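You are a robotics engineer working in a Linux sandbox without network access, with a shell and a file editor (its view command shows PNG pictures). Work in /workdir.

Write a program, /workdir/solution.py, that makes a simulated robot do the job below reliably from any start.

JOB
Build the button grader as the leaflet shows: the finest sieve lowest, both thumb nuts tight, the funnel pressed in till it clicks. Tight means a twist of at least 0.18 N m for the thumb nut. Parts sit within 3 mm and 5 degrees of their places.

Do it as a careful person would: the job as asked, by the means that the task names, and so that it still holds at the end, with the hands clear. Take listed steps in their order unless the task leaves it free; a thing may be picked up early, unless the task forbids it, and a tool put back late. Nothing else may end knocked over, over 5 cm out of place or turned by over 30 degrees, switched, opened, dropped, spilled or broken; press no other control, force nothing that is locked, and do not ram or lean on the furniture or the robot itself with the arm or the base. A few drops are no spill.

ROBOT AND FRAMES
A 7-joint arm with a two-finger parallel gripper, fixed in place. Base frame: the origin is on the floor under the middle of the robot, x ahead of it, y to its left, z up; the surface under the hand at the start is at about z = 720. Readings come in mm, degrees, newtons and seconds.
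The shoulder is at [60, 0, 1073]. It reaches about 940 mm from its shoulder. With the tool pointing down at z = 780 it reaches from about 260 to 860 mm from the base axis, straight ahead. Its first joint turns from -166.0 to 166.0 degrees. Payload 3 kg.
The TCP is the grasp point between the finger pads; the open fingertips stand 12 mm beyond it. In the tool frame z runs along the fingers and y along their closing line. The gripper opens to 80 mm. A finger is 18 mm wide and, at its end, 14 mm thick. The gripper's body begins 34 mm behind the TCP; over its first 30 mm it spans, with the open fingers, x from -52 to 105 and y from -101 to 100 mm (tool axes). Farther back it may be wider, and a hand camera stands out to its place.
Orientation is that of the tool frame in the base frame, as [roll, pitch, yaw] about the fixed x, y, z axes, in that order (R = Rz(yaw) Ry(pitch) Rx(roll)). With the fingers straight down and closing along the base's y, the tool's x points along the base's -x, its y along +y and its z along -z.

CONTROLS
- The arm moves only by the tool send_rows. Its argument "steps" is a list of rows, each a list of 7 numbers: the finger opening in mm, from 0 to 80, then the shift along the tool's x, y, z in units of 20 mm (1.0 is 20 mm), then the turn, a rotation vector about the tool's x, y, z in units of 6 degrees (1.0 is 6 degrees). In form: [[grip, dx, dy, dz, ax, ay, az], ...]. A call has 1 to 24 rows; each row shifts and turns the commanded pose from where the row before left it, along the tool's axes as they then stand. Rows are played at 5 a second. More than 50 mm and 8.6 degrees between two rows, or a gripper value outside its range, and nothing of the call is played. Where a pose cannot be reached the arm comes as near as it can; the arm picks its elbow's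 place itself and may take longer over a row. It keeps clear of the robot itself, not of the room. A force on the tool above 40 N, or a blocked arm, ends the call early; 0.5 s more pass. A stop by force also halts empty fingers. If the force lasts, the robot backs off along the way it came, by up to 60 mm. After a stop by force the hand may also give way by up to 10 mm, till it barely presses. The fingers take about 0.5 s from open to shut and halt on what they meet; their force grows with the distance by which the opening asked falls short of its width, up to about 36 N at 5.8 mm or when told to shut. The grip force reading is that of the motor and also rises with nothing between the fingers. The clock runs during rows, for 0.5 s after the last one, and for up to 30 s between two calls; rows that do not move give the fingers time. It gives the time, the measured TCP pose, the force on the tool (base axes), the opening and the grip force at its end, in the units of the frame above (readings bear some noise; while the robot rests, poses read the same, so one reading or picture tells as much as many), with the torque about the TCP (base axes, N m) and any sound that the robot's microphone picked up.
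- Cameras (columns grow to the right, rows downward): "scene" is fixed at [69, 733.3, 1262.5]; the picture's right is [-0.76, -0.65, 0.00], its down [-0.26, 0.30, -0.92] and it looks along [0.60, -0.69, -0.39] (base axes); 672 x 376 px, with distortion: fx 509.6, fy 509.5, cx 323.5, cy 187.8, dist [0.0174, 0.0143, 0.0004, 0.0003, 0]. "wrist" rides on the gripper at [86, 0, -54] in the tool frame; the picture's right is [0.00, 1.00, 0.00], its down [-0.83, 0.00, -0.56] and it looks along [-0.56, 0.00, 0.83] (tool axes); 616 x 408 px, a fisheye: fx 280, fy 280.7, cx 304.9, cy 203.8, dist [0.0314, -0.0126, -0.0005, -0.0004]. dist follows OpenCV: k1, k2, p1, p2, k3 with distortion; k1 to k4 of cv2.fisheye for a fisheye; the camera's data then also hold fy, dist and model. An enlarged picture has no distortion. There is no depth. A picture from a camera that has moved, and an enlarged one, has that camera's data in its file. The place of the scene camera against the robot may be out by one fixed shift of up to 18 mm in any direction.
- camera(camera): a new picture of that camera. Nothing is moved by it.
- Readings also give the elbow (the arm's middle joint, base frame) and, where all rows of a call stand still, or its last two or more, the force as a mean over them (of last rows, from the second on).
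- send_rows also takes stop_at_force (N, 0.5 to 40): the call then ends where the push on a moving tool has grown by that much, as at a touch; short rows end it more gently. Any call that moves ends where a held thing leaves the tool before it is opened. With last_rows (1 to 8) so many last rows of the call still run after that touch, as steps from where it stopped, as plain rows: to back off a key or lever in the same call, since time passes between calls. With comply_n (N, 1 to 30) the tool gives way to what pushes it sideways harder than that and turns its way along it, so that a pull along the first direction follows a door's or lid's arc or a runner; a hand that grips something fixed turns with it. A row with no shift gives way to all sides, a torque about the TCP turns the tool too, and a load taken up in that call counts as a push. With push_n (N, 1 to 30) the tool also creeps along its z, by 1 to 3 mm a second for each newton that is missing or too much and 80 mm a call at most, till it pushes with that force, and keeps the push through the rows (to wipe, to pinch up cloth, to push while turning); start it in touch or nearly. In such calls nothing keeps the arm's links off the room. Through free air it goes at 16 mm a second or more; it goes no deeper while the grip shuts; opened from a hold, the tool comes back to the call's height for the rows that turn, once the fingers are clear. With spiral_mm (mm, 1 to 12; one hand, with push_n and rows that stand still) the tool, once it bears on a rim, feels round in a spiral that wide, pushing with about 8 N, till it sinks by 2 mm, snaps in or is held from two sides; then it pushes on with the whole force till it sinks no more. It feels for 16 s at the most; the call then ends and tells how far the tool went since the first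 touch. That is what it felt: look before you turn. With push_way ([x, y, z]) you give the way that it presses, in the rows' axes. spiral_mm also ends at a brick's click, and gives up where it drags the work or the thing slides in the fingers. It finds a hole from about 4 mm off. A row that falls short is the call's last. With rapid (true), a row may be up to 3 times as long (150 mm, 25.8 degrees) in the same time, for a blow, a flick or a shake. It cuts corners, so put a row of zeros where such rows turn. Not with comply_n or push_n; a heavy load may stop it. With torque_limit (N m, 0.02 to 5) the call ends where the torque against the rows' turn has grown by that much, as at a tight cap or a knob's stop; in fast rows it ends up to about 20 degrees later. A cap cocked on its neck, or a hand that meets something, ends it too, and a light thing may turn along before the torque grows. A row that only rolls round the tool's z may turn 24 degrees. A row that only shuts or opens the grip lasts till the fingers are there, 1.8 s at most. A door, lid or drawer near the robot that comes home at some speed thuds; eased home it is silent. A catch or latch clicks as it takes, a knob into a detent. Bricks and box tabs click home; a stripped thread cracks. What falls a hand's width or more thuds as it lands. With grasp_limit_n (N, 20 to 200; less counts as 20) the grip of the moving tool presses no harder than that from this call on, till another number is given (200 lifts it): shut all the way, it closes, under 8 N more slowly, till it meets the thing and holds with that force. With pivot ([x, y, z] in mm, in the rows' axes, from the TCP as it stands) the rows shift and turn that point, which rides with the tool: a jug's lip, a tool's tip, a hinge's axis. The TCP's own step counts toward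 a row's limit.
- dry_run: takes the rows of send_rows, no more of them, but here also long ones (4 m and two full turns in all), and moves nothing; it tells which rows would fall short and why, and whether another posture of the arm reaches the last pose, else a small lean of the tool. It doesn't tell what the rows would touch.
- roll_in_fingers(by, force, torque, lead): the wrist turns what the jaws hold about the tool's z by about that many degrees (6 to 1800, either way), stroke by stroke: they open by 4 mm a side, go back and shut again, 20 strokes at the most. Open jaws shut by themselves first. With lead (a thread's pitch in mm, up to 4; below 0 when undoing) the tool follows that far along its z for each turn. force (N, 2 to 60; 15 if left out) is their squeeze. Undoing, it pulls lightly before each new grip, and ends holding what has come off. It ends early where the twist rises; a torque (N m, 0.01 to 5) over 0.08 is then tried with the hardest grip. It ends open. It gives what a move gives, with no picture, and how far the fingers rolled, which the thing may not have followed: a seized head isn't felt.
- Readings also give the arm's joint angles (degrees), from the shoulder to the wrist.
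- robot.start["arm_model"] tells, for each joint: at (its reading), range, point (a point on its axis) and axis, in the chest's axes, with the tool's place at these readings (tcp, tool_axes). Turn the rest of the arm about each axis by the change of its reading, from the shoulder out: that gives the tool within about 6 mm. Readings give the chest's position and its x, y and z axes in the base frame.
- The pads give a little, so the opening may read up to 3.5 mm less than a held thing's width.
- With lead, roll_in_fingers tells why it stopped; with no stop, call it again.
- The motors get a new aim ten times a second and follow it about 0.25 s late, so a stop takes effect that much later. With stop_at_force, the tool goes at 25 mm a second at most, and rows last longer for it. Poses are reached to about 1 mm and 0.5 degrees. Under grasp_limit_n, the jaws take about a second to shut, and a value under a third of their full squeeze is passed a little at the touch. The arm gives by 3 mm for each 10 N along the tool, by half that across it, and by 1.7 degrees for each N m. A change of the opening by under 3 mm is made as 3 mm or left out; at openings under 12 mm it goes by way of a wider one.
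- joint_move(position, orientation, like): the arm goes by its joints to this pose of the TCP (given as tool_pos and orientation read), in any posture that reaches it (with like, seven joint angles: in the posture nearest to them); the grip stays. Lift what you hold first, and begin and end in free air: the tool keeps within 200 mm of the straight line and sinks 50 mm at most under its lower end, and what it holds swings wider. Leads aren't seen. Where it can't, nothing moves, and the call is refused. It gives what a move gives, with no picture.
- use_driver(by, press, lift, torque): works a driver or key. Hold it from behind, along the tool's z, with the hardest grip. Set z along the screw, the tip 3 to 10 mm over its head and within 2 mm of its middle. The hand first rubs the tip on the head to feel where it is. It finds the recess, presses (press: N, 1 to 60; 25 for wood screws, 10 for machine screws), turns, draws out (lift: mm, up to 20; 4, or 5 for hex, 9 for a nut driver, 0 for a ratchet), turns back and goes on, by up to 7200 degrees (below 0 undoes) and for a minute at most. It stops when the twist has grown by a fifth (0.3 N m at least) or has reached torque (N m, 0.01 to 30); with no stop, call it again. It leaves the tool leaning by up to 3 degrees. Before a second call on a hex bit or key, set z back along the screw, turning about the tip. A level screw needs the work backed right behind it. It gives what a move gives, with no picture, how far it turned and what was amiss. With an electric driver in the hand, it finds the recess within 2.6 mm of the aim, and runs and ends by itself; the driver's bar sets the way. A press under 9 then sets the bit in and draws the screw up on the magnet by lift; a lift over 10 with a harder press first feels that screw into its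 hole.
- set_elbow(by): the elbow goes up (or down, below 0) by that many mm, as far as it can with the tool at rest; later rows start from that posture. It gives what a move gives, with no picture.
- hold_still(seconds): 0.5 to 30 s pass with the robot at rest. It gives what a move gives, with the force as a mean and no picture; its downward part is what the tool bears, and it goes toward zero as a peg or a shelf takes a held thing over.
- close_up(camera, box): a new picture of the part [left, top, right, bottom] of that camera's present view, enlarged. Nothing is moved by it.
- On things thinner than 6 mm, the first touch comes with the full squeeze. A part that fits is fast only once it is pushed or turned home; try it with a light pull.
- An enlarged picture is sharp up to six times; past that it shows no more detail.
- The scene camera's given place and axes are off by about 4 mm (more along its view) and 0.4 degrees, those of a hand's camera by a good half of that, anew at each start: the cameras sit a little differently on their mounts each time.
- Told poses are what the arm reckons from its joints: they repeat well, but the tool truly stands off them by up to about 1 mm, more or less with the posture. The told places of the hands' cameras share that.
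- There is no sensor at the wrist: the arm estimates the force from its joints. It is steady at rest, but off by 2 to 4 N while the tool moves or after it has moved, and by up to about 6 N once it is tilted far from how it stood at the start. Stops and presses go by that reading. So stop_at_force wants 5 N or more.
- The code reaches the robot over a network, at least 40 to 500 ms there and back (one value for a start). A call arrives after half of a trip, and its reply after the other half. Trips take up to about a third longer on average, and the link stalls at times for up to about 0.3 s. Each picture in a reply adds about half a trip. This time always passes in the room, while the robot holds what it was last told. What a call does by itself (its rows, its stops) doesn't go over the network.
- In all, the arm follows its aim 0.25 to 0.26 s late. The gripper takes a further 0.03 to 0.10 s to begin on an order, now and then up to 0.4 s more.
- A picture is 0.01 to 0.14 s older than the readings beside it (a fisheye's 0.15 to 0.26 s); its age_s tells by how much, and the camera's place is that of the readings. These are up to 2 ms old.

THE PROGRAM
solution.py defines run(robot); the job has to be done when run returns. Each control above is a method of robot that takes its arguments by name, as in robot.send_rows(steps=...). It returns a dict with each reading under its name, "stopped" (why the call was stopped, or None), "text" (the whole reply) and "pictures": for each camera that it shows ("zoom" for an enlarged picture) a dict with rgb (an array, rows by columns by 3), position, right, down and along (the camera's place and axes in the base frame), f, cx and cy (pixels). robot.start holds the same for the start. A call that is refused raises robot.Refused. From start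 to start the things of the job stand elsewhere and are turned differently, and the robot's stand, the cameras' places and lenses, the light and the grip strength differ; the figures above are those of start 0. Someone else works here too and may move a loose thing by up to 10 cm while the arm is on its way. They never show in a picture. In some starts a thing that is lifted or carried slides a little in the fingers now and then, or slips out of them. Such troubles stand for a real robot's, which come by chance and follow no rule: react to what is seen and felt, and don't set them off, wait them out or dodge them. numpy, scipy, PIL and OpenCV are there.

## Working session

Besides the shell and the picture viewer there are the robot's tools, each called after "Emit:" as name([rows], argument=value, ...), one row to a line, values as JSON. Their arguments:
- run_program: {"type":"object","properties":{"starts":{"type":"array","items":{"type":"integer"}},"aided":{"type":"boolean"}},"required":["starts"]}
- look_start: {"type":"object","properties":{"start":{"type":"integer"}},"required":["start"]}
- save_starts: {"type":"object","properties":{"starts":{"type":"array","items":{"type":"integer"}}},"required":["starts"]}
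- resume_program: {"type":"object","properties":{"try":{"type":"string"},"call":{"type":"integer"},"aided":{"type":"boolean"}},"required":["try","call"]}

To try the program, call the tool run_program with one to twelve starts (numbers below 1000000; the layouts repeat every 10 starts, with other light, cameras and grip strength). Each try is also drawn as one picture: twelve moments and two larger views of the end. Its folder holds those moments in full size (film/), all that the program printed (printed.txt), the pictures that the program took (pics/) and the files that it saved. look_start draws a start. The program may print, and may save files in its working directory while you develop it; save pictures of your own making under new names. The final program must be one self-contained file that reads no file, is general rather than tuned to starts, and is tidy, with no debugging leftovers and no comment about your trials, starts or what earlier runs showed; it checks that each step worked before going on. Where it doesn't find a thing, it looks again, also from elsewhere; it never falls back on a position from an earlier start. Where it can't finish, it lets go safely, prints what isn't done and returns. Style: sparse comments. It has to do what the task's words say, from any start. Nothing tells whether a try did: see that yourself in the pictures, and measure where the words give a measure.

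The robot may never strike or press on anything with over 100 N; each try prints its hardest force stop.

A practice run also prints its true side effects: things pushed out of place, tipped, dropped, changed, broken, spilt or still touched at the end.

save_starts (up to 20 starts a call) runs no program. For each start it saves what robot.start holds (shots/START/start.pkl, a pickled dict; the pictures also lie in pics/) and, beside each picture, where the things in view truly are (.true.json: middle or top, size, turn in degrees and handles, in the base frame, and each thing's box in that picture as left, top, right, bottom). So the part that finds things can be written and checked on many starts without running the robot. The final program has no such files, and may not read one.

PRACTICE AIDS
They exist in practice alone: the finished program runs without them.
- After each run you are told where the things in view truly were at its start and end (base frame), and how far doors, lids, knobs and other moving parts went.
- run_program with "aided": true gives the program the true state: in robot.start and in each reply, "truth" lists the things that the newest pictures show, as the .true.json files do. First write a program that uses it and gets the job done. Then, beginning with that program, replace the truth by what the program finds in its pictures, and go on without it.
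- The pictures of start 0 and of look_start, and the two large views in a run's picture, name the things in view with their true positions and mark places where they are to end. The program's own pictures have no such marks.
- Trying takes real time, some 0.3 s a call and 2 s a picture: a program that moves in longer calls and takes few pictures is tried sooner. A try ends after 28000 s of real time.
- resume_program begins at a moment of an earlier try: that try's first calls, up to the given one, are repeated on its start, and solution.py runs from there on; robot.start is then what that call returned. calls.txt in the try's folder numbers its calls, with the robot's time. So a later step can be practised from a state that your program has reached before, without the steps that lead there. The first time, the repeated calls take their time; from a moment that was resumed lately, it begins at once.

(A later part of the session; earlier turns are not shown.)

```bash
cd /workdir && cat src/d_bench.py src/e_plan.py
```

```text
# ---------------------------------------------------------------- what is where

FOOTPRINTS = {  # half sides, corner radius, top
    "base": (((84.1, 54.3), 0, PLATE_TOP),),
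    "ring": (((0, 0), 45, 28),),
    "lid": (((0, 0), 45, 11), ((0, 0), 18, 34)),
    "bar": (((82, 27), 0, 10),),
    "nut": (((0, 0), 13.3, 14),),
    "funnel": (((0, 0), 29, 43),),
}


def ring_colour(views, pose):
    """Hue and saturation of a ring's wall, against the table beside it."""
    circle = heading(np.arange(0.0, 360, 10))
    wall = np.vstack([circle * WALL_RADIUS + UP * z for z in (12, 18, 24)])
    own, table = (np.median(np.vstack([view.colours(pose.points(points)) for view in views]), axis=0) + 1
                  for points in (wall, np.vstack([circle * 62, circle * 75])))
    balanced = own / table
    return cv2.cvtColor(np.float32([[balanced / balanced.max()]]), cv2.COLOR_RGB2HSV)[0, 0, :2]


def colour_misfit(name, hue, saturation):
    if name not in HUES:
        return 100 * max(0, saturation - 0.15)
    return abs(wrap(hue - HUES[name])) + 150 * max(0, 0.45 - saturation)


class Bench:
    """The table with the base, the loose parts and the parts already seated."""

    def __init__(self, arm):
        self.arm, self.base, self.cloud, self.hull = arm, None, None, None
        self.loose, self.seated = {}, {}

    def seat(self, name):
        if name in NUTS:
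            return self.base @ Pose(np.array([ROD_OFFSET * (2 * NUTS.index(name) - 1), 0, FUNNEL_SEAT]))
        height = {"clamp bar": BAR_SEAT, "funnel": FUNNEL_SEAT}.get(name, PLATE_TOP + STACK_PITCH * ORDER.index(name))
        return self.base.shifted(UP * height)

    def room(self, things):
        """The room with the base, the surroundings and these parts, given by name and pose."""
        blocks = [(pose, *block) for name, pose in [("base", self.base), *things.items()]
                  for block in FOOTPRINTS[kind_of(name)]]
        rods = [(self.base @ Pose(np.array([x, 0, 0])), (0, 0), 3.4, ROD_TOP) for x in (-ROD_OFFSET, ROD_OFFSET)]
        return Room(blocks + rods, self.cloud)

    def room_now(self, without=None):
        return self.room({name: pose for name, pose in {**self.loose, **self.seated}.items() if name != without})

    def room_then(self, name):
        """The room as it will be when it is this part's turn."""
        turn_of = ORDER.index
        later = {other: pose for other, pose in self.loose.items() if turn_of(other) > turn_of(name)}
        return self.room({**later, **{other: self.seat(other) for other in ORDER[:turn_of(name)]}})

    def travel(self, goal, load=None, tolerance=3.0):
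        room = self.room_now() if self.base else Room([])
        room.blocks.append((upright((0, 0)), (2000, 2000), 0, 45 if self.base else 290))
        self.arm.travel(goal, room, load, tolerance)

    def look_from(self, angle, radius, z, roll=0):
        self.travel(Pose(*from_polar([angle, radius, z, 0, 0, roll])))
        return self.arm.look()

    def find_base(self):
        """Sweeps the room, beginning where the fixed camera aims."""
        scene = self.arm.robot.start["pictures"]["scene"]
        eye, along = np.array(scene["position"]), np.array(scene["along"])
        aim = azimuth(eye + along * (TABLE - eye[2]) / along[2] - SHOULDER)
        for swept in (0, -35, 35, -70, 70, -110, 110):
            angle = float(np.clip(aim + swept, -110, 85))
            if swept == 0:
                self.arm.leave_start([angle - 12, 560, 1090, 0, 0, 0])
            views = [self.look_from(angle + side, 560, 1090) for side in (-12, 12)]
            places = Chart(views, SHOULDER + 650 * heading(angle), 480, 1.5).find("base", 3)
            fits = [(rough + score, pose) for rough, place in places
                    for score, pose in [fit(views, "base", place, (2, 2, 2, 0, 0, 1.5))]]
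            score, pose = max(fits, key=lambda item: item[0])
            if score > 0.8 and self.measure_base(upright(pose.p, 0, pose.yaw), views):
                return views
        raise Failed("the base is nowhere to be seen")

    def measure_base(self, guess, views):
        """Looks at the base from three sides, which also tells how the camera sits on the hand."""
        self.base, close = guess, []
        angle, radius = polar(guess.p, pointing_down(0))[:2]
        for roll in (0, 90, -90):
            p, R = from_polar([angle, min(radius - 20, 740), 975, 0, 0, roll])
            self.travel(Pose(p + 50 * R[:, 0], R))
            view = self.arm.look()
            close += [view, *self.arm.zoom(view, guess.p + UP * 40, 260)]
        score, pose, mount = EdgeFit(close, SHAPES["base"], guess, (3, 3, 0, 0, 0, 1.5),
                                     mount_spread=(2, 2, 2, 0.3, 0.3, 0.3)).solve()
        if score < 0.45:
            self.base = None
            return False
        self.base = pose
        self.arm.mount += mount
        views += [view for view in close if view.fisheye is not None]
        return True

    def survey(self):
        views = self.find_base()
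        angle = azimuth(self.base.p - SHOULDER)
        pairs = [[self.look_from(min(angle + side, 100) + step, 600, 1050) for step in (-2.5, 2.5)] for side in (-24, 0, 24)]
        self.search(views + sum(pairs, []))
        self.hull = Delaunay([pose.p[:2] for pose in [self.base, *self.loose.values()]])
        self.map_surroundings([depth_points(*pair) for pair in pairs])

    def map_surroundings(self, clouds):
        """Keeps what two pairs of views saw standing clear of the table, other than the kit."""
        points = np.vstack([cloud[cKDTree(np.vstack(clouds[:i] + clouds[i + 1:])).query(cloud)[0] < 15]
                            for i, cloud in enumerate(clouds)])
        _, cell, counts = np.unique(points[:, :2] // 14, axis=0, return_inverse=True, return_counts=True)
        tops = np.array([np.median(points[cell.ravel() == i], axis=0) for i in np.flatnonzero(counts >= 2)])
        tops = tops[(tops[:, 2] > TABLE + 22) & (self.room_now().gaps(flat(tops), 0) > 18)]
        columns = [top - UP * drop for top in tops for drop in np.arange(0, top[2] - TABLE, 12)]
        self.cloud = cKDTree(columns) if columns else None

    def search(self, views=()):
        """Finds the parts that are not yet seated, looking from more places while one is missing."""
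        angle, views = azimuth(self.base.p - SHOULDER), list(views)
        wanted = [name for name in ORDER if name not in self.seated]
        rounds = [[(side, 600, 1050, 0) for side in (-24, 0, 24)] + [(10, 470, 1070, 0), (-10, 470, 1070, 0)],
                  [(-40, 500, 1070, 0), (-12, 700, 1010, -80), (0, 740, 1010, -175), (12, 700, 1010, 80), (40, 500, 1070, 0)]]
        for stations in ([[]] if views else []) + rounds:
            views += [self.look_from(min(angle + side, 105), *rest) for side, *rest in stations]
            self.loose = self.identify(views, wanted)
            if len(self.loose) == len(wanted):
                return

    def identify(self, views, wanted):
        chart, found = Chart(views, self.base.p, 540, 1.25), {}

        def sightings(kind, count, least):
            return [pose for score, pose in chart.find(kind, count) if score > least
                    and self.room({**found, **self.seated}).gaps(pose.p, 0) > 5]

        for kind in ("lid", "bar", "funnel"):
            names = [name for name in wanted if kind_of(name) == kind]
            found.update(zip(names, sightings(kind, 2, 0.52) if names else ()))
        names = [name for name in wanted if name in RINGS]
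        rings = sightings("ring", len(names) + 2, 0.55)[:len(names)] if names else []
        if rings:
            colours = [ring_colour(views, pose) for pose in rings]
            misfit = np.array([[colour_misfit(name, *colour) for colour in colours] for name in names])
            found.update((names[i], rings[j]) for i, j in zip(*linear_sum_assignment(misfit ** 2)) if misfit[i, j] < 30)
        found.update(zip([name for name in wanted if name in NUTS], sightings("nut", 5, 0.6)))
        return found


# ---------------------------------------------------------------- choosing grips

@dataclass
class Handling:
    opening: float          # of the fingers on their way in and out
    width: float            # that they read while they hold the part
    height: float           # of the TCP over the part's underside
    play: tuple             # how far the part may shift and turn in the fingers
    pitches: range          # of the tool about its closing line
    leans: tuple = (0,)     # of the tool across it; the part tips as the fingers shut
    walls: tuple = (0,)     # places of the TCP along the closing line
    offsets: range = (0,)   # and across it
    slides: tuple = (0,)    # of the part on the table as the fingers shut


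HANDLING = {
    "ring": Handling(18, 5.5, 21, (2.5, 1, 3, 3, 5, 0), range(-30, 31, 15), (0, 7, 14), (WALL_RADIUS, -WALL_RADIUS)),
    "lid": Handling(50, 35.6, 27, (2.5, 0.7, 3, 1, 5, 0), range(-30, 31, 10)),
    "bar": Handling(62, 53.1, 13.8, (3, 0.7, 2, 1.5, 4, 1), range(-35, 36, 7), (0, -4, 4), (0,), range(-72, 73, 12), (0, -9, 9)),
    "nut": Handling(35, 25, 15, (2, 0.5, 2, 0.5, 4, 0), range(-35, 36, 7)),
    "funnel": Handling(70, 57.1, 38, (2.5, 0.7, 3, 1, 5, 0), range(-35, 36, 7)),
}
ENOUGH_ROOM, AMPLE_ROOM = 7.0, 18.0


@dataclass
class Grip:
    """The tool's pose in the part's frame as it takes hold, and once the fingers have squared the part."""
    taking: Pose
    holding: Pose
    opening: float
    cost: float
    seats: bool             # whether the part can be seated without another grip


@cache
def grips(kind):
    h, pad, options = HANDLING[kind], np.array([0, 0, 7.0]), []
    for pitch, lean, y, x, slide in product(h.pitches, h.leans, h.walls, h.offsets, h.slides):
        pitched, opening = turn([0, pitch, 0]), h.opening + 2 * abs(slide)
        dip = 9 * np.sin(np.radians(abs(pitch))) + 5 * np.cos(np.radians(pitch)) - 5
        holding = Pose(np.array([x, y, h.height + dip]), pointing_down(0)) @ Pose(pad - pitched @ pad, pitched)
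        rise = 0 if y else (opening / 2 + 9) * np.sin(np.radians(abs(lean)))
        taking = Pose(holding.p + [0, slide, rise], turn([-lean if y > 0 else lean, 0, 0]) @ holding.R)
        cost = 0.1 * abs(pitch) + 0.5 * abs(lean) + 0.04 * abs(x) + 0.15 * abs(slide)
        options.append(Grip(taking, holding, opening, cost, kind == "lid" or (pitch == 0 and abs(x) < 20)))
    return options


def underside(kind, holding):
    """Points of a held part's underside, in tool axes."""
    outline = flat(SHAPES[kind].top_edges()[0][::4])
    return holding.inverse().points(np.vstack([outline, 0.6 * outline[::2], np.zeros(3)]))


def rate(room, kind, places, tools, openings=None, step=10.0):
    """Rates each tool pose, given in the part's frame, at each place and each turn that leaves the part alike.

    Returns the best turn's room to spare, and the part's yaw for it, by place and tool pose.
    """
    yaws = np.arange(0, 360, 180.0 if kind == "bar" else step)
    turned = np.array([place.R for place in places])[:, None] @ turn(yaws[:, None] * UP)
    p = np.array([place.p for place in places])[:, None, None] + np.einsum("ayij,tj->atyi", turned, [t.p for t in tools])
    R = turned[:, None] @ np.array([t.R for t in tools])[None, :, None]
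    p, R, shape = p.reshape(-1, 3), R.reshape(-1, 3, 3), p.shape[:3]
    openings = np.broadcast_to(np.reshape(openings or HANDLING[kind].opening, (-1, 1)), shape).ravel()
    spare = np.minimum(room.clearance(p, R, openings), AMPLE_ROOM)
    spare = (spare - abs(polar(p, R)[:, 5] - 20) / 150).reshape(shape)
    return spare.max(axis=2), yaws[spare.argmax(axis=2)]


def best_turn(room, kind, place, tool, opening=None):
    spare, yaw = rate(room, kind, [place], [tool], opening, step=5.0)
    return spare[0, 0], place @ Pose(np.zeros(3), turn(UP * yaw[0, 0]))


def choose_grip(bench, name, room, to_seat):
    """The room to spare and the best grip for taking a part from where it lies."""
    kind = kind_of(name)
    options = [grip for grip in grips(kind) if grip.seats or not to_seat]
    spare = rate(room, kind, [bench.loose[name]], [grip.taking for grip in options],
                 [grip.opening for grip in options])[0][0]
    if to_seat:
        spare = np.minimum(spare, rate(bench.room({}), kind, [bench.seat(name)], [grip.holding for grip in options])[0][0])
    best = np.argmax(spare + np.minimum(spare - ENOUGH_ROOM, 0) - [grip.cost for grip in options])
    return spare[best], options[best]


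def choose_spot(bench, name, holding, shunned=()):
    """A free place on the table where the held part can be set down and later be taken squarely."""
    kind, now = kind_of(name), bench.room_now(without=name)
    now.blocks += [(pose, (0, 0), 30, 30) for pose in shunned]
    grid = np.stack(np.meshgrid(*map(np.arange, bench.hull.min_bound, bench.hull.max_bound, (24, 24))), -1).reshape(-1, 2)
    spots = [upright(xy, 0, yaw) for xy in grid[bench.hull.find_simplex(grid) >= 0]
             for yaw in (range(0, 180, 30) if kind == "bar" else (0,))]
    outline = underside(kind, Pose(np.zeros(3)))
    free = now.gaps(np.array([spot.points(outline) for spot in spots]), 0).min(axis=1).clip(0, 45)
    chosen = np.argsort(-free)[:250]
    spots, free = [spots[i] for i in chosen], free[chosen]
    square = min(grips(kind), key=lambda grip: grip.cost).taking
    spare = np.minimum(rate(now, kind, spots, [holding], step=30.0)[0], rate(bench.room_then(name), kind, spots, [square], step=30.0)[0])
    way = np.array([np.linalg.norm(spot.p - bench.arm.pose.p) for spot in spots])
    return spots[np.argmax(np.minimum(spare[:, 0], 2 * free - 6) + 0.2 * free - 0.01 * way)]
```

```bash
cd /workdir && for f in dev/mk.py dev/rec.py dev/t.py dev/t4.py dev/t5.py dev/t6.py dev/mont.py; do echo "=== $f"; cat $f; done; ls runs
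```

```text
=== dev/mk.py
"""mk.py [extra.py]: writes solution.py from src (+ a throw-away tail)"""
import sys, glob
src=''.join(open(f).read() for f in sorted(glob.glob('/workdir/src/[a-z]_*.py')))
for f in sys.argv[1:]: src+='\n\n'+open(f).read()
compile(src,'solution.py','exec')
open('/workdir/solution.py','w').write(src)
=== dev/rec.py
import pickle as _pk
_n=[0]
_init=View.__init__
def _rec(self, picture, tool, opening, mount):
    _init(self, picture, tool, opening, mount)
    self.tag=_n[0]
    _pk.dump(dict(pictures={'w':picture}, tool_pos=tool.p.tolist(), orientation=Rotation.from_matrix(tool.R).as_euler('xyz',degrees=True).tolist(), gripper_width=opening, mount=mount.copy()), open(f'v{_n[0]:03d}.pkl','wb'))
    _n[0]+=1
View.__init__=_rec
np.set_printoptions(precision=1,suppress=True,linewidth=170)
=== dev/t.py
import sys, pickle, time, json, glob, os, importlib.util
import numpy as np, cv2
np.set_printoptions(precision=2,suppress=True,linewidth=170)
src=''.join(open(f).read() for f in sorted(glob.glob('/workdir/src/[a-z]_*.py')))
open('/workdir/dev/sol.py','w').write(src)
sys.path.insert(0,'/workdir/dev')
from sol import *
from mont import mont
def rpy(o): return Rotation.from_euler('xyz',o,degrees=True).as_matrix()
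def load(f,mount=None,opening=None,key=None):
    d=pickle.load(open(f,'rb')); p=d['pictures'][key] if key else list(d['pictures'].values())[-1]
    v=View(p,Pose(np.array(d['tool_pos']),rpy(d['orientation'])),d.get('gripper_width',80) if opening is None else opening,np.zeros(6) if mount is None else mount); v.d=d
    return v
def draw(v,items,sc=1,mask=True):
    im=v.rgb[...,::-1].astype(np.float32)
    if mask: im[...,2]+=(1-v.open)*50
    im=cv2.resize(im.clip(0,255).astype(np.uint8),None,fx=sc,fy=sc,interpolation=cv2.INTER_CUBIC)
    for kind,pose in items:
        sh=SHAPES[kind] if isinstance(kind,str) else kind
        P,_=sh.edges(pose.inverse().points(v.camera()[0]))
        for u in (v.project(pose.points(P))+.5)*sc-.5:
            if np.all(np.abs(u)<1e4): cv2.circle(im,(int(u[0]*16),int(u[1]*16)),12,(255,0,255),-1,cv2.LINE_AA,4)
    return im
def show(ims,cols=2,scale=1.0): mont(ims,cols,'/workdir/pics/m.png',scale)
def truth(s):
    T={}
    for f in glob.glob(f'/workdir/shots/{s%10}/pics/*.true.json'):
        d=json.load(open(f)); L=d if isinstance(d,list) else d.get('things',d)
        for t in L: T[(t['name'],tuple(t['centre']))]=t
    return list(T.values())
def views_of(run,mount=None):
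    mount=np.zeros(6) if mount is None else mount
    return [load(f,mount) for f in sorted(glob.glob(f'/workdir/runs/{run}/v*.pkl'))]
=== dev/t4.py
from t import *
class A: pass
def bench(s):
    b,m=pickle.load(open(f'cal{s}.pkl','rb')); V=views_of(f'012_start{s}',m)
    B=Bench(A()); B.base=b; W=[v for v in V if v.fisheye is not None]
    if os.path.exists(f'b{s}.pkl'): B.loose,cl=pickle.load(open(f'b{s}.pkl','rb'))
    else:
        B.loose=B.identify(W,ORDER); cl=[depth_points(V[i],V[i+1]) for i in (8,10,12)]; pickle.dump((B.loose,cl),open(f'b{s}.pkl','wb'))
        T=truth(s)
        print(s,[(n[:3],ring_colour(W,p).round(2).tolist()) for n,p in B.loose.items() if n in RINGS], [n for n in ORDER if n not in B.loose or min(np.linalg.norm(np.array(t['centre'][:2])-B.loose[n].p[:2]) for t in T if t['name'] in n)>8])
    B.hull=Delaunay([p.p[:2] for p in [B.base,*B.loose.values()]]); B.map_surroundings(cl)
    return B
if __name__=='__main__':
  for s in (0,1,2,3,4,5,6,9):
    B=bench(s); t0=time.time(); o=f'{s} cloud {B.cloud.n}: '
    for n in ORDER:
        sp,g=choose_grip(B,n,B.room_then(n),True); o+=f' {n[:3]} {sp:.0f}/{g.cost:.0f}'
        if sp<ENOUGH_ROOM:
            sp,g=choose_grip(B,n,B.room_now(n),False); B.arm.pose=B.loose[n]; spot=choose_spot(B,n,g.holding)
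            o+=f'[{sp:.0f} x{g.holding.p[0]:.0f} p{g.holding.tilt:.0f} ->{spot.p[:2].round()}]'
    print(o,round(time.time()-t0,1))
=== dev/t5.py
from t4 import *
B6=bench(6)
def synth(s,bxy,yaw):
    B=Bench(A()); B.base=upright(bxy,0,yaw)
    L=B6.base.inverse().points(B6.cloud.data); B.cloud=cKDTree(B.base.points(L))
    k=0
    for t in truth(s):
        n=t['name']
        if n=='thumb nut': n=NUTS[k]; k+=1
        if n in ORDER: B.loose[n]=upright(t['centre'],0,t['yaw'])
    B.hull=Delaunay([p.p[:2] for p in [B.base,*B.loose.values()]])
    return B
ALL={s:bench(s) for s in (0,1,2,3,4,5,6,9)}; ALL[7]=synth(7,(626,357),135); ALL[8]=synth(8,(290,645),180)
if __name__=='__main__':
  for s in range(10):
    B=ALL[s]; room=B.room_now('clamp bar'); o=f'{s} r={np.linalg.norm(flat(B.loose["clamp bar"].p-SHOULDER)):.0f}'
    for leans in ((0,),(-3,3),(-6,6)):
        G=list(product(range(-72,73,8),range(-40,41,5),leans)); pad=np.array([0,0,7.]); T=[]
        for x,pitch,lean in G:
            P=turn([0,pitch,0]); dip=9*np.sin(np.radians(abs(pitch)))+5*np.cos(np.radians(pitch))-5+45*np.sin(np.radians(abs(lean)))
            T.append(Pose(np.array([x,0,14+dip]),turn([lean,0,0])@pointing_down(0))@Pose(pad-P@pad,P))
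        sp,y=rate(room,'bar',[B.loose['clamp bar']],T); i=sp[0].argmax(); o+=f' | {sp[0,i]:.0f} {G[i]} y{y[0,i]:.0f}'
    print(o)
=== dev/t6.py
from t5 import *
for s in range(10):
    B=ALL[s]; t0=time.time(); o=f'{s}: '
    for n in ORDER:
        sp,g=choose_grip(B,n,B.room_then(n),True)
        if sp<15 or g.cost>0: o+=f' {n[:3]} {sp:.0f}/{g.cost:.0f}'
        if sp<ENOUGH_ROOM:
            sp,g=choose_grip(B,n,B.room_now(n),False); B.arm.pose=B.loose[n]; spot=choose_spot(B,n,g.holding)
            o+=f'[{sp:.0f} {g.taking.p.round()} p{g.holding.tilt:.0f} l{np.degrees(np.arcsin(g.taking.R[2,1])):.0f} ->{spot.p[:2].round()}]'
    print(o,round(time.time()-t0,1))
=== dev/mont.py
import sys, cv2, numpy as np, pickle
def load(f):
    if f.endswith('.pkl'):
        d=pickle.load(open(f,'rb')); p=d['pictures'] if 'pictures' in d else {'a':d}
        return np.ascontiguousarray(list(p.values())[-1]['rgb'][...,::-1])
    return cv2.imread(f)
def mont(ims,cols,out,scale=1.0):
    h=max(i.shape[0] for i in ims); w=max(i.shape[1] for i in ims)
    rows=(len(ims)+cols-1)//cols
    M=np.zeros((rows*h,cols*w,3),np.uint8)
    for k,i in enumerate(ims):
        if i.ndim==2: i=cv2.cvtColor(i,cv2.COLOR_GRAY2BGR)
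        M[k//cols*h:k//cols*h+i.shape[0],k%cols*w:k%cols*w+i.shape[1]]=i
    if scale!=1: M=cv2.resize(M,None,fx=scale,fy=scale,interpolation=cv2.INTER_AREA)
    cv2.imwrite(out,M)
if __name__=='__main__':
    mont([load(f) for f in sys.argv[3:]],int(sys.argv[1]),'/workdir/pics/m.png',float(sys.argv[2]))
002_start0
003_start0
004_start0
005_start0
006_start0
007_start0
008_start0
008_start1
008_start8
009_start0
010_start0
011_start0
012_start0
012_start1
012_start2
012_start3
012_start4
012_start5
012_start6
012_start7
012_start8
012_start9
013_start8
014_start8
015_start8
016_start8
017_start8
019_start8
020_start8
```

View /workdir/start0/pics/000_scene.png

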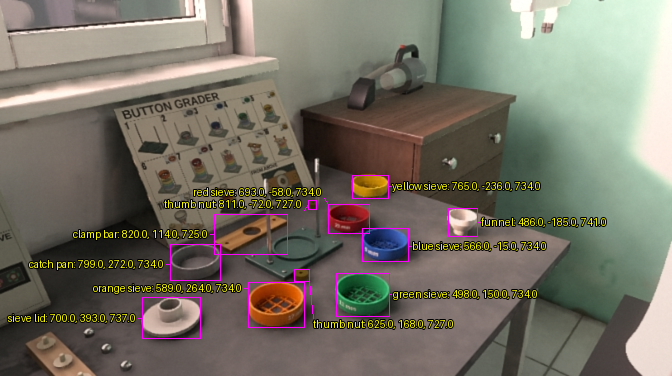

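```bash
cd /workdir && ls runs/011_start0 runs/010_start0 runs/009_start0 runs/007_start0 | head -120; cat dev/lib0.py dev/body0.py; cat shots/0/pics/000_scene.true.json | head -c 3000
```

```text
runs/007_start0:
bar0.pkl
bar0z.pkl
bar1.pkl
bar1z.pkl
bar2.pkl
bar2z.pkl
bar3.pkl
bar3z.pkl
bar4.pkl
bar4z.pkl
calls.txt
film
film.png
lid0.pkl
lid0z.pkl
lid1.pkl
lid1z.pkl
lid2.pkl
lid2z.pkl
lid3.pkl
lid3z.pkl
lid4.pkl
lid4z.pkl
nut0.pkl
nut0z.pkl
pics
printed.txt
solution.py

runs/009_start0:
bar0.pkl
bar0z.pkl
bar1.pkl
bar1z.pkl
bar2.pkl
bar2z.pkl
bar3.pkl
bar3z.pkl
bar4.pkl
bar4z.pkl
calls.txt
film
film.png
nut0.pkl
nut0z.pkl
nut1.pkl
nut1z.pkl
nut2.pkl
nut2z.pkl
pics
printed.txt
solution.py

runs/010_start0:
calls.txt
film
film.png
n0.pkl
n0z.pkl
n1.pkl
n1z.pkl
n2.pkl
n2z.pkl
n3.pkl
n3z.pkl
pics
printed.txt
solution.py

runs/011_start0:
calls.txt
f0.pkl
f0z.pkl
f1.pkl
f1z.pkl
f2.pkl
f2z.pkl
f3.pkl
f3z.pkl
f4.pkl
f4z.pkl
f5.pkl
f5z.pkl
film
film.png
pics
printed.txt
solution.py
import pickle
import numpy as np
from scipy.spatial.transform import Rotation as Rot

def rpy(o): return Rot.from_euler('xyz', o, degrees=True).as_matrix()
def down(yaw, tilt=0.0):
    return rpy([180, 0, yaw]) @ Rot.from_euler('y', tilt, degrees=True).as_matrix()

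class Arm:
    def __init__(s, robot):
        s.r = robot; s.last = robot.start; s.grip = float(min(80, robot.start['gripper_width'])); s.n = 0
    @property
    def p(s): return np.array(s.last['tool_pos'], float)
    @property
    def R(s): return rpy(s.last['orientation'])
    def rows(s, p, R, grip, v=40., w=8.):
        p0, R0 = s.p, s.R
        rv = Rot.from_matrix(R0.T @ R).as_rotvec(degrees=True)
        n = int(max(1, np.ceil(np.linalg.norm(p - p0) / v), np.ceil(np.linalg.norm(rv) / w)))
        out = []
        for i in range(n):
            Ri = R0 @ Rot.from_rotvec(rv * i / n, degrees=True).as_matrix()
            out.append([grip, *(Ri.T @ (p - p0) / n / 20), *(rv / n / 6)])
        return [[float(x) for x in r] for r in out]
    def go(s, p, R=None, grip=None, v=40., w=8., **kw):
        p = np.array(p, float); R = s.R if R is None else R
        if grip is not None: s.grip = grip
        rows = s.rows(p, R, s.grip, v, w)
        for i in range(0, len(rows), 24):
            s.last = s.r.send_rows(steps=rows[i:i + 24], **kw)
            if s.last['stopped']: break
        print('go', p.round(1), 'err', (s.p - p).round(2), 'rot', Rot.from_matrix(s.R @ R.T).as_rotvec(degrees=True).round(2), 'F', s.last['ft_force'], 'w', s.last['gripper_width'], s.last['gripper_force'], s.last['stopped'], 't', s.last['clock'])
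        return s.last
    def save(s, name, r):
        d = {k: v for k, v in r.items()}
        d.setdefault('tool_pos', s.last['tool_pos']); d.setdefault('orientation', s.last['orientation'])
        pickle.dump(d, open(f'{name}.pkl', 'wb'))
    def pic(s, name):
        r = s.r.camera(camera='wrist'); s.save(name, r); return r['pictures']['wrist']
    def zoom(s, name, pic, P, size):
        import cv2
        M = np.array([pic['right'], pic['down'], pic['along']])
        c = M @ (np.array(P) - pic['position'])
        th = np.arctan2(np.hypot(*c[:2]), c[2]); k = pic['dist']
        td = th * (1 + k[0] * th**2 + k[1] * th**4 + k[2] * th**6 + k[3] * th**8)
        u = c[:2] / np.hypot(*c[:2]) * td * [pic['f'], pic['fy']] + [pic['cx'], pic['cy']]
        h = size / np.linalg.norm(c) * pic['f'] / 2
        box = [u[0] - h * 1.5, u[1] - h, u[0] + h * 1.5, u[1] + h]
        box = [int(np.clip(b, 0, m)) for b, m in zip(box, [616, 408, 616, 408])]
        r = s.r.close_up(camera='wrist', box=box); s.save(name, r)
        z = r['pictures']['zoom']
        return z

def scene_zoom(a, name, P, size):
    pic = a.r.start['pictures']['scene']
    M = np.array([pic['right'], pic['down'], pic['along']])
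    c = M @ (np.array(P) - pic['position'])
    u = c[:2] / c[2] * pic['f'] + [pic['cx'], pic['cy']]
    h = size / c[2] * pic['f'] / 2
    box = [u[0] - h * 1.7, u[1] - h, u[0] + h * 1.7, u[1] + h]
    a.save(name, a.r.close_up(camera='scene', box=[int(np.clip(b, 0, m)) for b, m in zip(box, [672, 376, 672, 376])]))

def unit(a): return np.array([np.cos(np.radians(a)), np.sin(np.radians(a)), 0])
def tr(a, name):
    print('   TRUTH', [(t['centre'], t['tilt'], t['yaw'], t['foot_top_z']) for t in a.last['truth'] if t['name'] == name])
def look(a, tag, P, size):
    a.r.hold_still(seconds=0.5)
    pic = a.pic(tag); a.zoom(tag + 'z', pic, P, size)
    a.last = a.r.hold_still(seconds=0.5)
def say(a, r):
    a.last = r
    print('  >>', ' | '.join(l for l in r['text'].split('\n') if not l.startswith(('chest', 'elbow', 'joint'))))
import numpy as np
from scipy.spatial.transform import Rotation as Rot
AX=np.array([[0,0,1],[0,1,0],[0,0,1],[0,1,0],[0,0,1],[0,1,0],[0,0,1.]])
PT=np.array([[0,0,0],[0,0,0],[0,0,316],[82.5,0,316],[0,0,700],[0,0,700],[-88,0,807.]])
TCP=np.array([-88,0,907.]); SH=np.array([60,0,1073.])
def fk(q):
    R=np.eye(3); t=SH.copy(); F=[]
    for a,p,x in zip(AX,PT,q):
        J=Rot.from_rotvec(a*x,degrees=True).as_matrix(); t=t+R@(p-J@p); R=R@J; F.append((R,t))
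    return F
def row(a,b,r,n): return np.c_[np.linspace(a,b,n),np.full(n,r)]
FORE=np.vstack([row([0,85,700],[0,85,700],50,1),row([0,60,700],[0,60,700],52,1),row([0,82,660],[0,60,500],40,5),row([0,20,480],[0,0,380],60,3)])
WRIST=np.vstack([row([0,-12,700],[0,20,700],52,2),row([-88,0,655],[-88,0,750],46,5),row([-44,0,690],[-44,0,690],52,1)])
HAND=np.vstack([row([0,-80,-55],[0,80,-55],23,9),row([0,-80,-90],[0,85,-90],26,7),row([0,0,-135],[0,0,-135],50,1),
  row([40,-40,-128],[54,-54,-128],27,2),row([40,0,-95],[75,0,-80],10,4),row([91,0,-62],[91,0,-62],20,1),row([-40,0,-65],[-40,0,-90],18,2)])
def balls(q):
    F=fk(q); o=[]
    for (R,t),S in ((F[4],FORE),(F[5],WRIST),(F[6],HAND+[*TCP,0])):
        o.append(np.c_[S[:,:3]@R.T+t,S[:,3]])
    return np.vstack(o)
{"time_s": 0.0, "things": [{"name": "catch pan", "centre": [799.0, 272.0, 734.0], "size": [90.0, 90.0, 28.0], "yaw": -90.0, "tilt": 0, "foot_top_z": [720.0, 748.0], "box": [170, 244, 220, 280]}, {"name": "blue sieve", "centre": [566.0, -15.0, 734.0], "size": [90.0, 90.0, 28.0], "yaw": 178.0, "tilt": 0, "foot_top_z": [720.0, 748.0], "box": [362, 228, 408, 261]}, {"name": "green sieve", "centre": [498.0, 150.0, 734.0], "size": [90.0, 90.0, 28.0], "yaw": -178.0, "tilt": 0, "foot_top_z": [720.0, 748.0], "box": [336, 273, 389, 316]}, {"name": "yellow sieve", "centre": [765.0, -236.0, 734.0], "size": [90.0, 90.0, 28.0], "yaw": 99.0, "tilt": 0, "foot_top_z": [720.0, 748.0], "box": [352, 175, 388, 198]}, {"name": "orange sieve", "centre": [589.0, 264.0, 734.0], "size": [90.0, 90.0, 28.0], "yaw": -88.0, "tilt": 0, "foot_top_z": [720.0, 748.0], "box": [248, 282, 304, 327]}, {"name": "red sieve", "centre": [693.0, -58.0, 734.0], "size": [90.0, 90.0, 28.0], "yaw": -159.0, "tilt": 0, "foot_top_z": [720.0, 748.0], "box": [328, 204,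 369, 233]}, {"name": "sieve lid", "centre": [700.0, 393.0, 737.0], "size": [90.0, 90.0, 34.0], "yaw": 105.0, "tilt": 0, "foot_top_z": [720.0, 754.0], "box": [142, 297, 200, 338]}, {"name": "clamp bar", "centre": [820.0, 114.0, 725.0], "size": [164.0, 54.0, 10.0], "yaw": -89.0, "tilt": 0, "foot_top_z": [720.0, 730.0], "box": [214, 214, 287, 254]}, {"name": "thumb nut", "centre": [811.0, -72.0, 727.0], "size": [27.0, 26.0, 14.0], "yaw": -84.0, "tilt": 0, "foot_top_z": [720.0, 734.0], "box": [308, 200, 316, 209]}, {"name": "thumb nut", "centre": [625.0, 168.0, 727.0], "size": [27.0, 26.0, 14.0], "yaw": 87.0, "tilt": 0, "foot_top_z": [720.0, 734.0], "box": [294, 269, 309, 281]}, {"name": "funnel", "centre": [486.0, -185.0, 741.0], "size": [58.0, 58.0, 43.0], "yaw": 29.0, "tilt": 0, "foot_top_z": [720.0, 763.0], "box": [448, 208, 477, 236]}]}
```

```bash
cd /workdir && tail -n 42 runs/009_start0/solution.py; echo ------; tail -n 25 runs/010_start0/solution.py; echo; cat runs/010_start0/printed.txt | cut -c1-600 | tail -n 14; echo -----; tail -n 30 runs/011_start0/solution.py; cat runs/011_start0/printed.txt | cut -c1-500 | tail -n 12
```

```text
    a.go([*c[:2], z + 10], down(yaw))
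    a.go([*c[:2], z - 8], down(yaw), stop_at_force=7)
    a.go(a.p, grip=op)
    a.go([*c[:2], 975], down(yaw))
def run(robot):
    a = Arm(robot)
    T = {t['name']: np.array(t['centre']) + [0.8, -2.2, 0] for t in robot.start['truth']}
    B = np.array([695.36, 107.8, 0])
    a.go([550, 0, 1050], down(135))
    fetch(a, [820.75, 112.0], 91.4, 734, 70)
    put(a, [440, -20], 90, 734, 70)
    fetch(a, [624.94, 165.54], 160, 735, 40)
    put(a, [470, 300], 180, 735, 40)
    fetch(a, [811.8, -74.2], 140, 735, 40)
    put(a, [560, -250], 180, 735, 40)
    top = 738
    for name in ['catch pan', 'blue sieve', 'green sieve', 'yellow sieve', 'orange sieve', 'red sieve']:
        c = T[name]; az = np.degrees(np.arctan2(c[1], c[0] - 60))
        if name[0] == 'o': az -= 20
        fetch(a, c - unit(az) * 43.4, az + 90, 741, 26)
        put(a, B - unit(0) * 43.4, 90, top + 15, 20)
        top += 22
    fetch(a, [701, 390.9], 180, 747, 60)
    put(a, B, 180, 891, 60)
    c = np.array([440, -20.])
    a.go([*c, 975], down(90), grip=70)
    a.go([*c, 810]); look(a, 'bar0', [*c, 730], 130); tr(a, 'clamp bar')
    fetch(a, c, 90, 734, 70)
    look(a, 'bar1', a.p, 100); tr(a, 'clamp bar')
    a.go([*B[:2], 960], down(90.1))
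    a.go([*B[:2], 930], down(90.1)); a.go([*B[:2], 926], down(90.1)); look(a, 'bar2', [*B[:2], 915], 100); tr(a, 'clamp bar')
    a.go([*B[:2], 870], down(90.1), stop_at_force=8); look(a, 'bar3', [*B[:2], 885], 100); tr(a, 'clamp bar')
    a.go(a.p, grip=72)
    a.go([*B[:2], 980], down(90.1)); look(a, 'bar4', [*B[:2], 885], 130); tr(a, 'clamp bar')
    c = np.array([470, 300.])
    a.go([*c, 975], down(180), grip=45)
    a.go([*c, 790], down(180)); look(a, 'nut0', [*c, 734], 50); tr(a, 'thumb nut')
    fetch(a, c, 180, 736, 40)
    look(a, 'nut1', a.p, 50); tr(a, 'thumb nut')
    r = B + unit(90.12) * 68
    a.go([*r[:2], 975], down(180))
    a.go([*r[:2], 940], down(180)); a.go([*r[:2], 932], down(180)); look(a, 'nut2', a.p + [0, 0, -15], 50); tr(a, 'thumb nut')
------
    a.save(name, a.r.close_up(camera='scene', box=[int(np.clip(b, 0, m)) for b, m in zip(box, [672, 376, 672, 376])]))

def unit(a): return np.array([np.cos(np.radians(a)), np.sin(np.radians(a)), 0])
def tr(a, name):
    print('   TRUTH', [(t['centre'], t['tilt'], t['yaw'], t['foot_top_z']) for t in a.last['truth'] if t['name'] == name])
def look(a, tag, P, size):
    a.r.hold_still(seconds=0.5)
    pic = a.pic(tag); a.zoom(tag + 'z', pic, P, size)
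    a.last = a.r.hold_still(seconds=0.5)
def say(a, r):
    a.last = r
    print('  >>', ' | '.join(l for l in r['text'].split('\n') if not l.startswith(('chest', 'elbow', 'joint'))))

def run(robot):
    a = Arm(robot); a.grip = 0
    r = np.array([695.36, 107.8, 0]) + unit(90.12) * 68
    a.go([*r[:2], 926], down(180))
    a.go([*r[:2], 905], down(180), stop_at_force=6); tr(a, 'thumb nut')
    look(a, 'n0', a.p + [0, 0, -12], 40); tr(a, 'thumb nut')
    say(a, robot.send_rows(steps=[[0, 0, 0, 0, 0, 0, 0]] * 4, push_n=8, spiral_mm=3)); tr(a, 'thumb nut')
    look(a, 'n1', a.p + [0, 0, -12], 40); tr(a, 'thumb nut')
    say(a, robot.roll_in_fingers(by=360, force=20, torque=0.25, lead=1.0)); tr(a, 'thumb nut')
    look(a, 'n2', a.p + [0, 0, -12], 40); tr(a, 'thumb nut')
    say(a, robot.roll_in_fingers(by=720, force=20, torque=0.25, lead=1.0)); tr(a, 'thumb nut')
    look(a, 'n3', a.p + [0, 0, -12], 40); tr(a, 'thumb nut')

go [695.2 175.8 926. ] err [ 0.08  0.6  -0.1 ] rot [-0.1 -0.2 -0. ] F [1.5, -0.5, 0.4] w 25.0 36.4 None t 291.4
go [695.2 175.8 905. ] err [-0.02  0.8   3.2 ] rot [-0.  -0.2  0. ] F [0.4, 0.2, 0.0] w 25.0 36.2 stopped in row 1: the force on the tool changed by as much as was asked; the commanded pose now lies on the row's line, as far along as the tool got t 293.3
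   TRUTH [([560.0, -248.0, 727.0], 0, -42.0, [720.0, 734.0]), ([695.0, 178.0, 899.0], 0, 107.0, [892.0, 906.0])]
   TRUTH [([560.0, -248.0, 727.0], 0, -42.0, [720.0, 734.0]), ([695.0, 178.0, 899.0], 0, 107.0, [892.0, 906.0])]
  >> clock: 301.6 | tool_pos: [695.2, 176.6, 908.1] | orientation: [-180.0, 0.4, -180.0] | ft_force: [0.8, 0.4, -0.8] | mean force: [-0.92, 1.69, 6.45] | wrist_torque: [0.06, 0.17, 0.1] | gripper_width: 25.0 | gripper_force: 36.2 | the tool went since the first touch: [0.0, 0.0, 0.0] | stops so far: 5, the hardest at 44 N | stopped in row 4: it sank and bears again, or is held from two sides; the commanded pose is now the measured one
   TRUTH [([560.0, -248.0, 727.0], 0, -42.0, [720.0, 734.0]), ([695.0, 178.0, 899.0], 0, 107.0, [892.0, 906.0])]
   TRUTH [([560.0, -248.0, 727.0], 0, -42.0, [720.0, 734.0]), ([695.0, 178.0, 899.0], 0, 107.0, [892.0, 906.0])]
  >> clock: 333.5 | tool_pos: [695.1, 176.3, 907.6] | orientation: [-179.5, 0.7, 179.7] | ft_force: [1.1, -0.3, -0.3] | mean force: [1.13, -0.24, -0.27] | wrist_torque: [0.1, 0.27, -0.03] | gripper_width: 39.4 | gripper_force: 0.1 | stops so far: 5, the hardest at 44 N | fingers rolled: 360.0 | strokes: 4
   TRUTH [([560.0, -248.0, 727.0], 0, -42.0, [720.0, 734.0]), ([695.0, 178.0, 898.0], 0, 108.0, [891.0, 905.0])]
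   TRUTH [([560.0, -248.0, 727.0], 0, -42.0, [720.0, 734.0]), ([695.0, 178.0, 898.0], 0, 108.0, [891.0, 905.0])]
  >> clock: 386.5 | tool_pos: [695.3, 176.4, 906.3] | orientation: [-179.1, 1.0, 179.4] | ft_force: [0.5, 0.0, -0.6] | mean force: [0.46, -0.03, -0.67] | wrist_torque: [0.13, 0.29, -0.09] | gripper_width: 39.4 | gripper_force: 0.0 | stops so far: 5, the hardest at 44 N | fingers rolled: 720.0 | strokes: 6
   TRUTH [([560.0, -248.0, 727.0], 0, -42.0, [720.0, 734.0]), ([695.0, 178.0, 896.0], 0, 108.0, [889.0, 903.0])]
   TRUTH [([560.0, -248.0, 727.0], 0, -42.0, [720.0, 734.0]), ([695.0, 178.0, 896.0], 0, 108.0, [889.0, 903.0])]
-----
    a.r.hold_still(seconds=0.5)
    pic = a.pic(tag); a.zoom(tag + 'z', pic, P, size)
    a.last = a.r.hold_still(seconds=0.5)
def say(a, r):
    a.last = r
    print('  >>', ' | '.join(l for l in r['text'].split('\n') if not l.startswith(('chest', 'elbow', 'joint'))))

def run(robot):
    a = Arm(robot); a.grip = 45
    B = np.array([695.36, 107.8, 0])
    a.go([*a.p[:2], 975], down(180))
    c = np.array([486.6, -187.3])
    a.go([*c, 975], down(180), grip=76)
    a.go([*c, 820], down(180)); look(a, 'f0', [*c, 750], 70); tr(a, 'funnel')
    a.go([*c, 780], down(180))
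    a.go([*c, 758], down(180), stop_at_force=6)
    a.go(a.p, grip=0)
    a.go([*c, 820], down(180)); look(a, 'f1', a.p + [0, 0, -10], 60); tr(a, 'funnel')
    a.go([*c, 975], down(180))
    a.go([*B[:2], 975], down(180))
    a.go([*B[:2], 950], down(180)); a.go([*B[:2], 944], down(180)); look(a, 'f2', a.p + [0, 0, -25], 80); tr(a, 'funnel')
    a.go([*B[:2], 910], down(180), stop_at_force=6); say(a, a.last); look(a, 'f3', a.p + [0, 0, -25], 80); tr(a, 'funnel')
    for f in (10, 15, 20, 25, 30):
        say(a, robot.send_rows(steps=[[0, 0, 0, 0, 0, 0, 0]] * 8, push_n=f)); tr(a, 'funnel')
        if 'click' in a.last['text']: break
    print(a.last.keys())
    look(a, 'f4', a.p + [0, 0, -25], 80); tr(a, 'funnel')
    a.go(a.p + [0, 0, 3], down(180), stop_at_force=8); tr(a, 'funnel'); say(a, a.last)
    a.go(a.p, grip=76)
    a.go([*B[:2], 990], down(180)); look(a, 'f5', B + [0, 0, 915], 80); tr(a, 'funnel'); tr(a, 'sieve lid')
   TRUTH [([695.0, 109.0, 906.0], 0, 30.0, [885.0, 928.0])]
  >> clock: 436.5 | tool_pos: [697.4, 107.8, 921.6] | orientation: [179.6, 1.0, -180.0] | ft_force: [-4.6, -0.6, 30.5] | mean force: [-4.36, -0.65, 29.27] | wrist_torque: [0.24, 0.44, 0.03] | gripper_width: 56.9 | gripper_force: 35.7 | stops so far: 5, the hardest at 44 N
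   TRUTH [([695.0, 109.0, 906.0], 0, 30.0, [885.0, 928.0])]
dict_keys(['stopped', 'text', 'clock', 'tool_pos', 'orientation', 'ft_force', 'mean force', 'wrist_torque', 'gripper_width', 'gripper_force', 'joint angles', 'elbow', "joints allow a turn about the tool's z of", 'chest position', 'chest axes', 'stops so far', 'truth', 'pictures'])
   TRUTH [([695.0, 109.0, 906.0], 0, 30.0, [885.0, 928.0])]
go [697.6 107.9 924.6] err [ 0.4 -0.3 -2.6] rot [ 0.3 -0.5  0. ] F [-1.0, -0.1, 7.2] w 56.9 36.0 stopped in row 1: the force on the tool changed by as much as was asked; the commanded pose now lies on the row's line, as far along as the tool got t 441.1
   TRUTH [([696.0, 109.0, 907.0], 0, 30.0, [885.0, 928.0])]
  >> clock: 441.1 | tool_pos: [698.0, 107.6, 922.0] | orientation: [179.7, 0.5, 180.0] | ft_force: [-1.0, -0.1, 7.2] | wrist_torque: [0.18, 0.42, 0.01] | gripper_width: 56.9 | gripper_force: 36.0 | stops so far: 5, the hardest at 44 N | stopped in row 1: the force on the tool changed by as much as was asked; the commanded pose now lies on the row's line, as far along as the tool got
go [698.  107.6 922. ] err [-0.1  0.   0. ] rot [ 0.   0.1 -0. ] F [0.6, 0.6, 0.8] w 76.0 0.0 None t 443.1
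go [695.4 107.8 990. ] err [ -1.26   0.5  -18.  ] rot [-0.3  0.4  0. ] F [1.8, -0.5, -0.9] w 76.0 0.0 None t 444.3
   TRUTH [([695.0, 109.0, 906.0], 0, 30.0, [885.0, 928.0])]
   TRUTH [([695.0, 109.0, 881.0], 0, 106.0, [864.0, 898.0])]
```

```bash
cd /workdir && python dev/mont.py 3 0.75 runs/009_start0/bar2.pkl runs/009_start0/bar3.pkl runs/009_start0/nut1.pkl runs/009_start0/nut1z.pkl runs/010_start0/n1z.pkl runs/011_start0/f2.pkl runs/007_start0/lid2.pkl runs/007_start0/lid4.pkl runs/011_start0/f5.pkl; ls runs/006_start0 runs/005_start0
```

```text
runs/005_start0:
calls.txt
film
film.png
pics
printed.txt
s0.pkl
s1.pkl
s2.pkl
solution.py

runs/006_start0:
blue0.pkl
blue0z.pkl
blue1.pkl
blue1z.pkl
blue2.pkl
blue2z.pkl
blue3.pkl
blue3z.pkl
blue4.pkl
blue4z.pkl
calls.txt
catch0.pkl
catch0z.pkl
catch1.pkl
catch1z.pkl
catch2.pkl
catch2z.pkl
catch3.pkl
catch3z.pkl
catch4.pkl
catch4z.pkl
film
film.png
green0.pkl
green0z.pkl
green1.pkl
green1z.pkl
green2.pkl
green2z.pkl
green3.pkl
green3z.pkl
green4.pkl
green4z.pkl
orange0.pkl
orange0z.pkl
orange1.pkl
orange1z.pkl
orange2.pkl
orange2z.pkl
orange3.pkl
orange3z.pkl
orange4.pkl
orange4z.pkl
pics
printed.txt
red0.pkl
red0z.pkl
red1.pkl
red1z.pkl
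red2.pkl
red2z.pkl
red3.pkl
red3z.pkl
red4.pkl
red4z.pkl
s0.pkl
solution.py
yellow0.pkl
yellow0z.pkl
yellow1.pkl
yellow1z.pkl
yellow2.pkl
yellow2z.pkl
yellow3.pkl
yellow3z.pkl
yellow4.pkl
yellow4z.pkl
```

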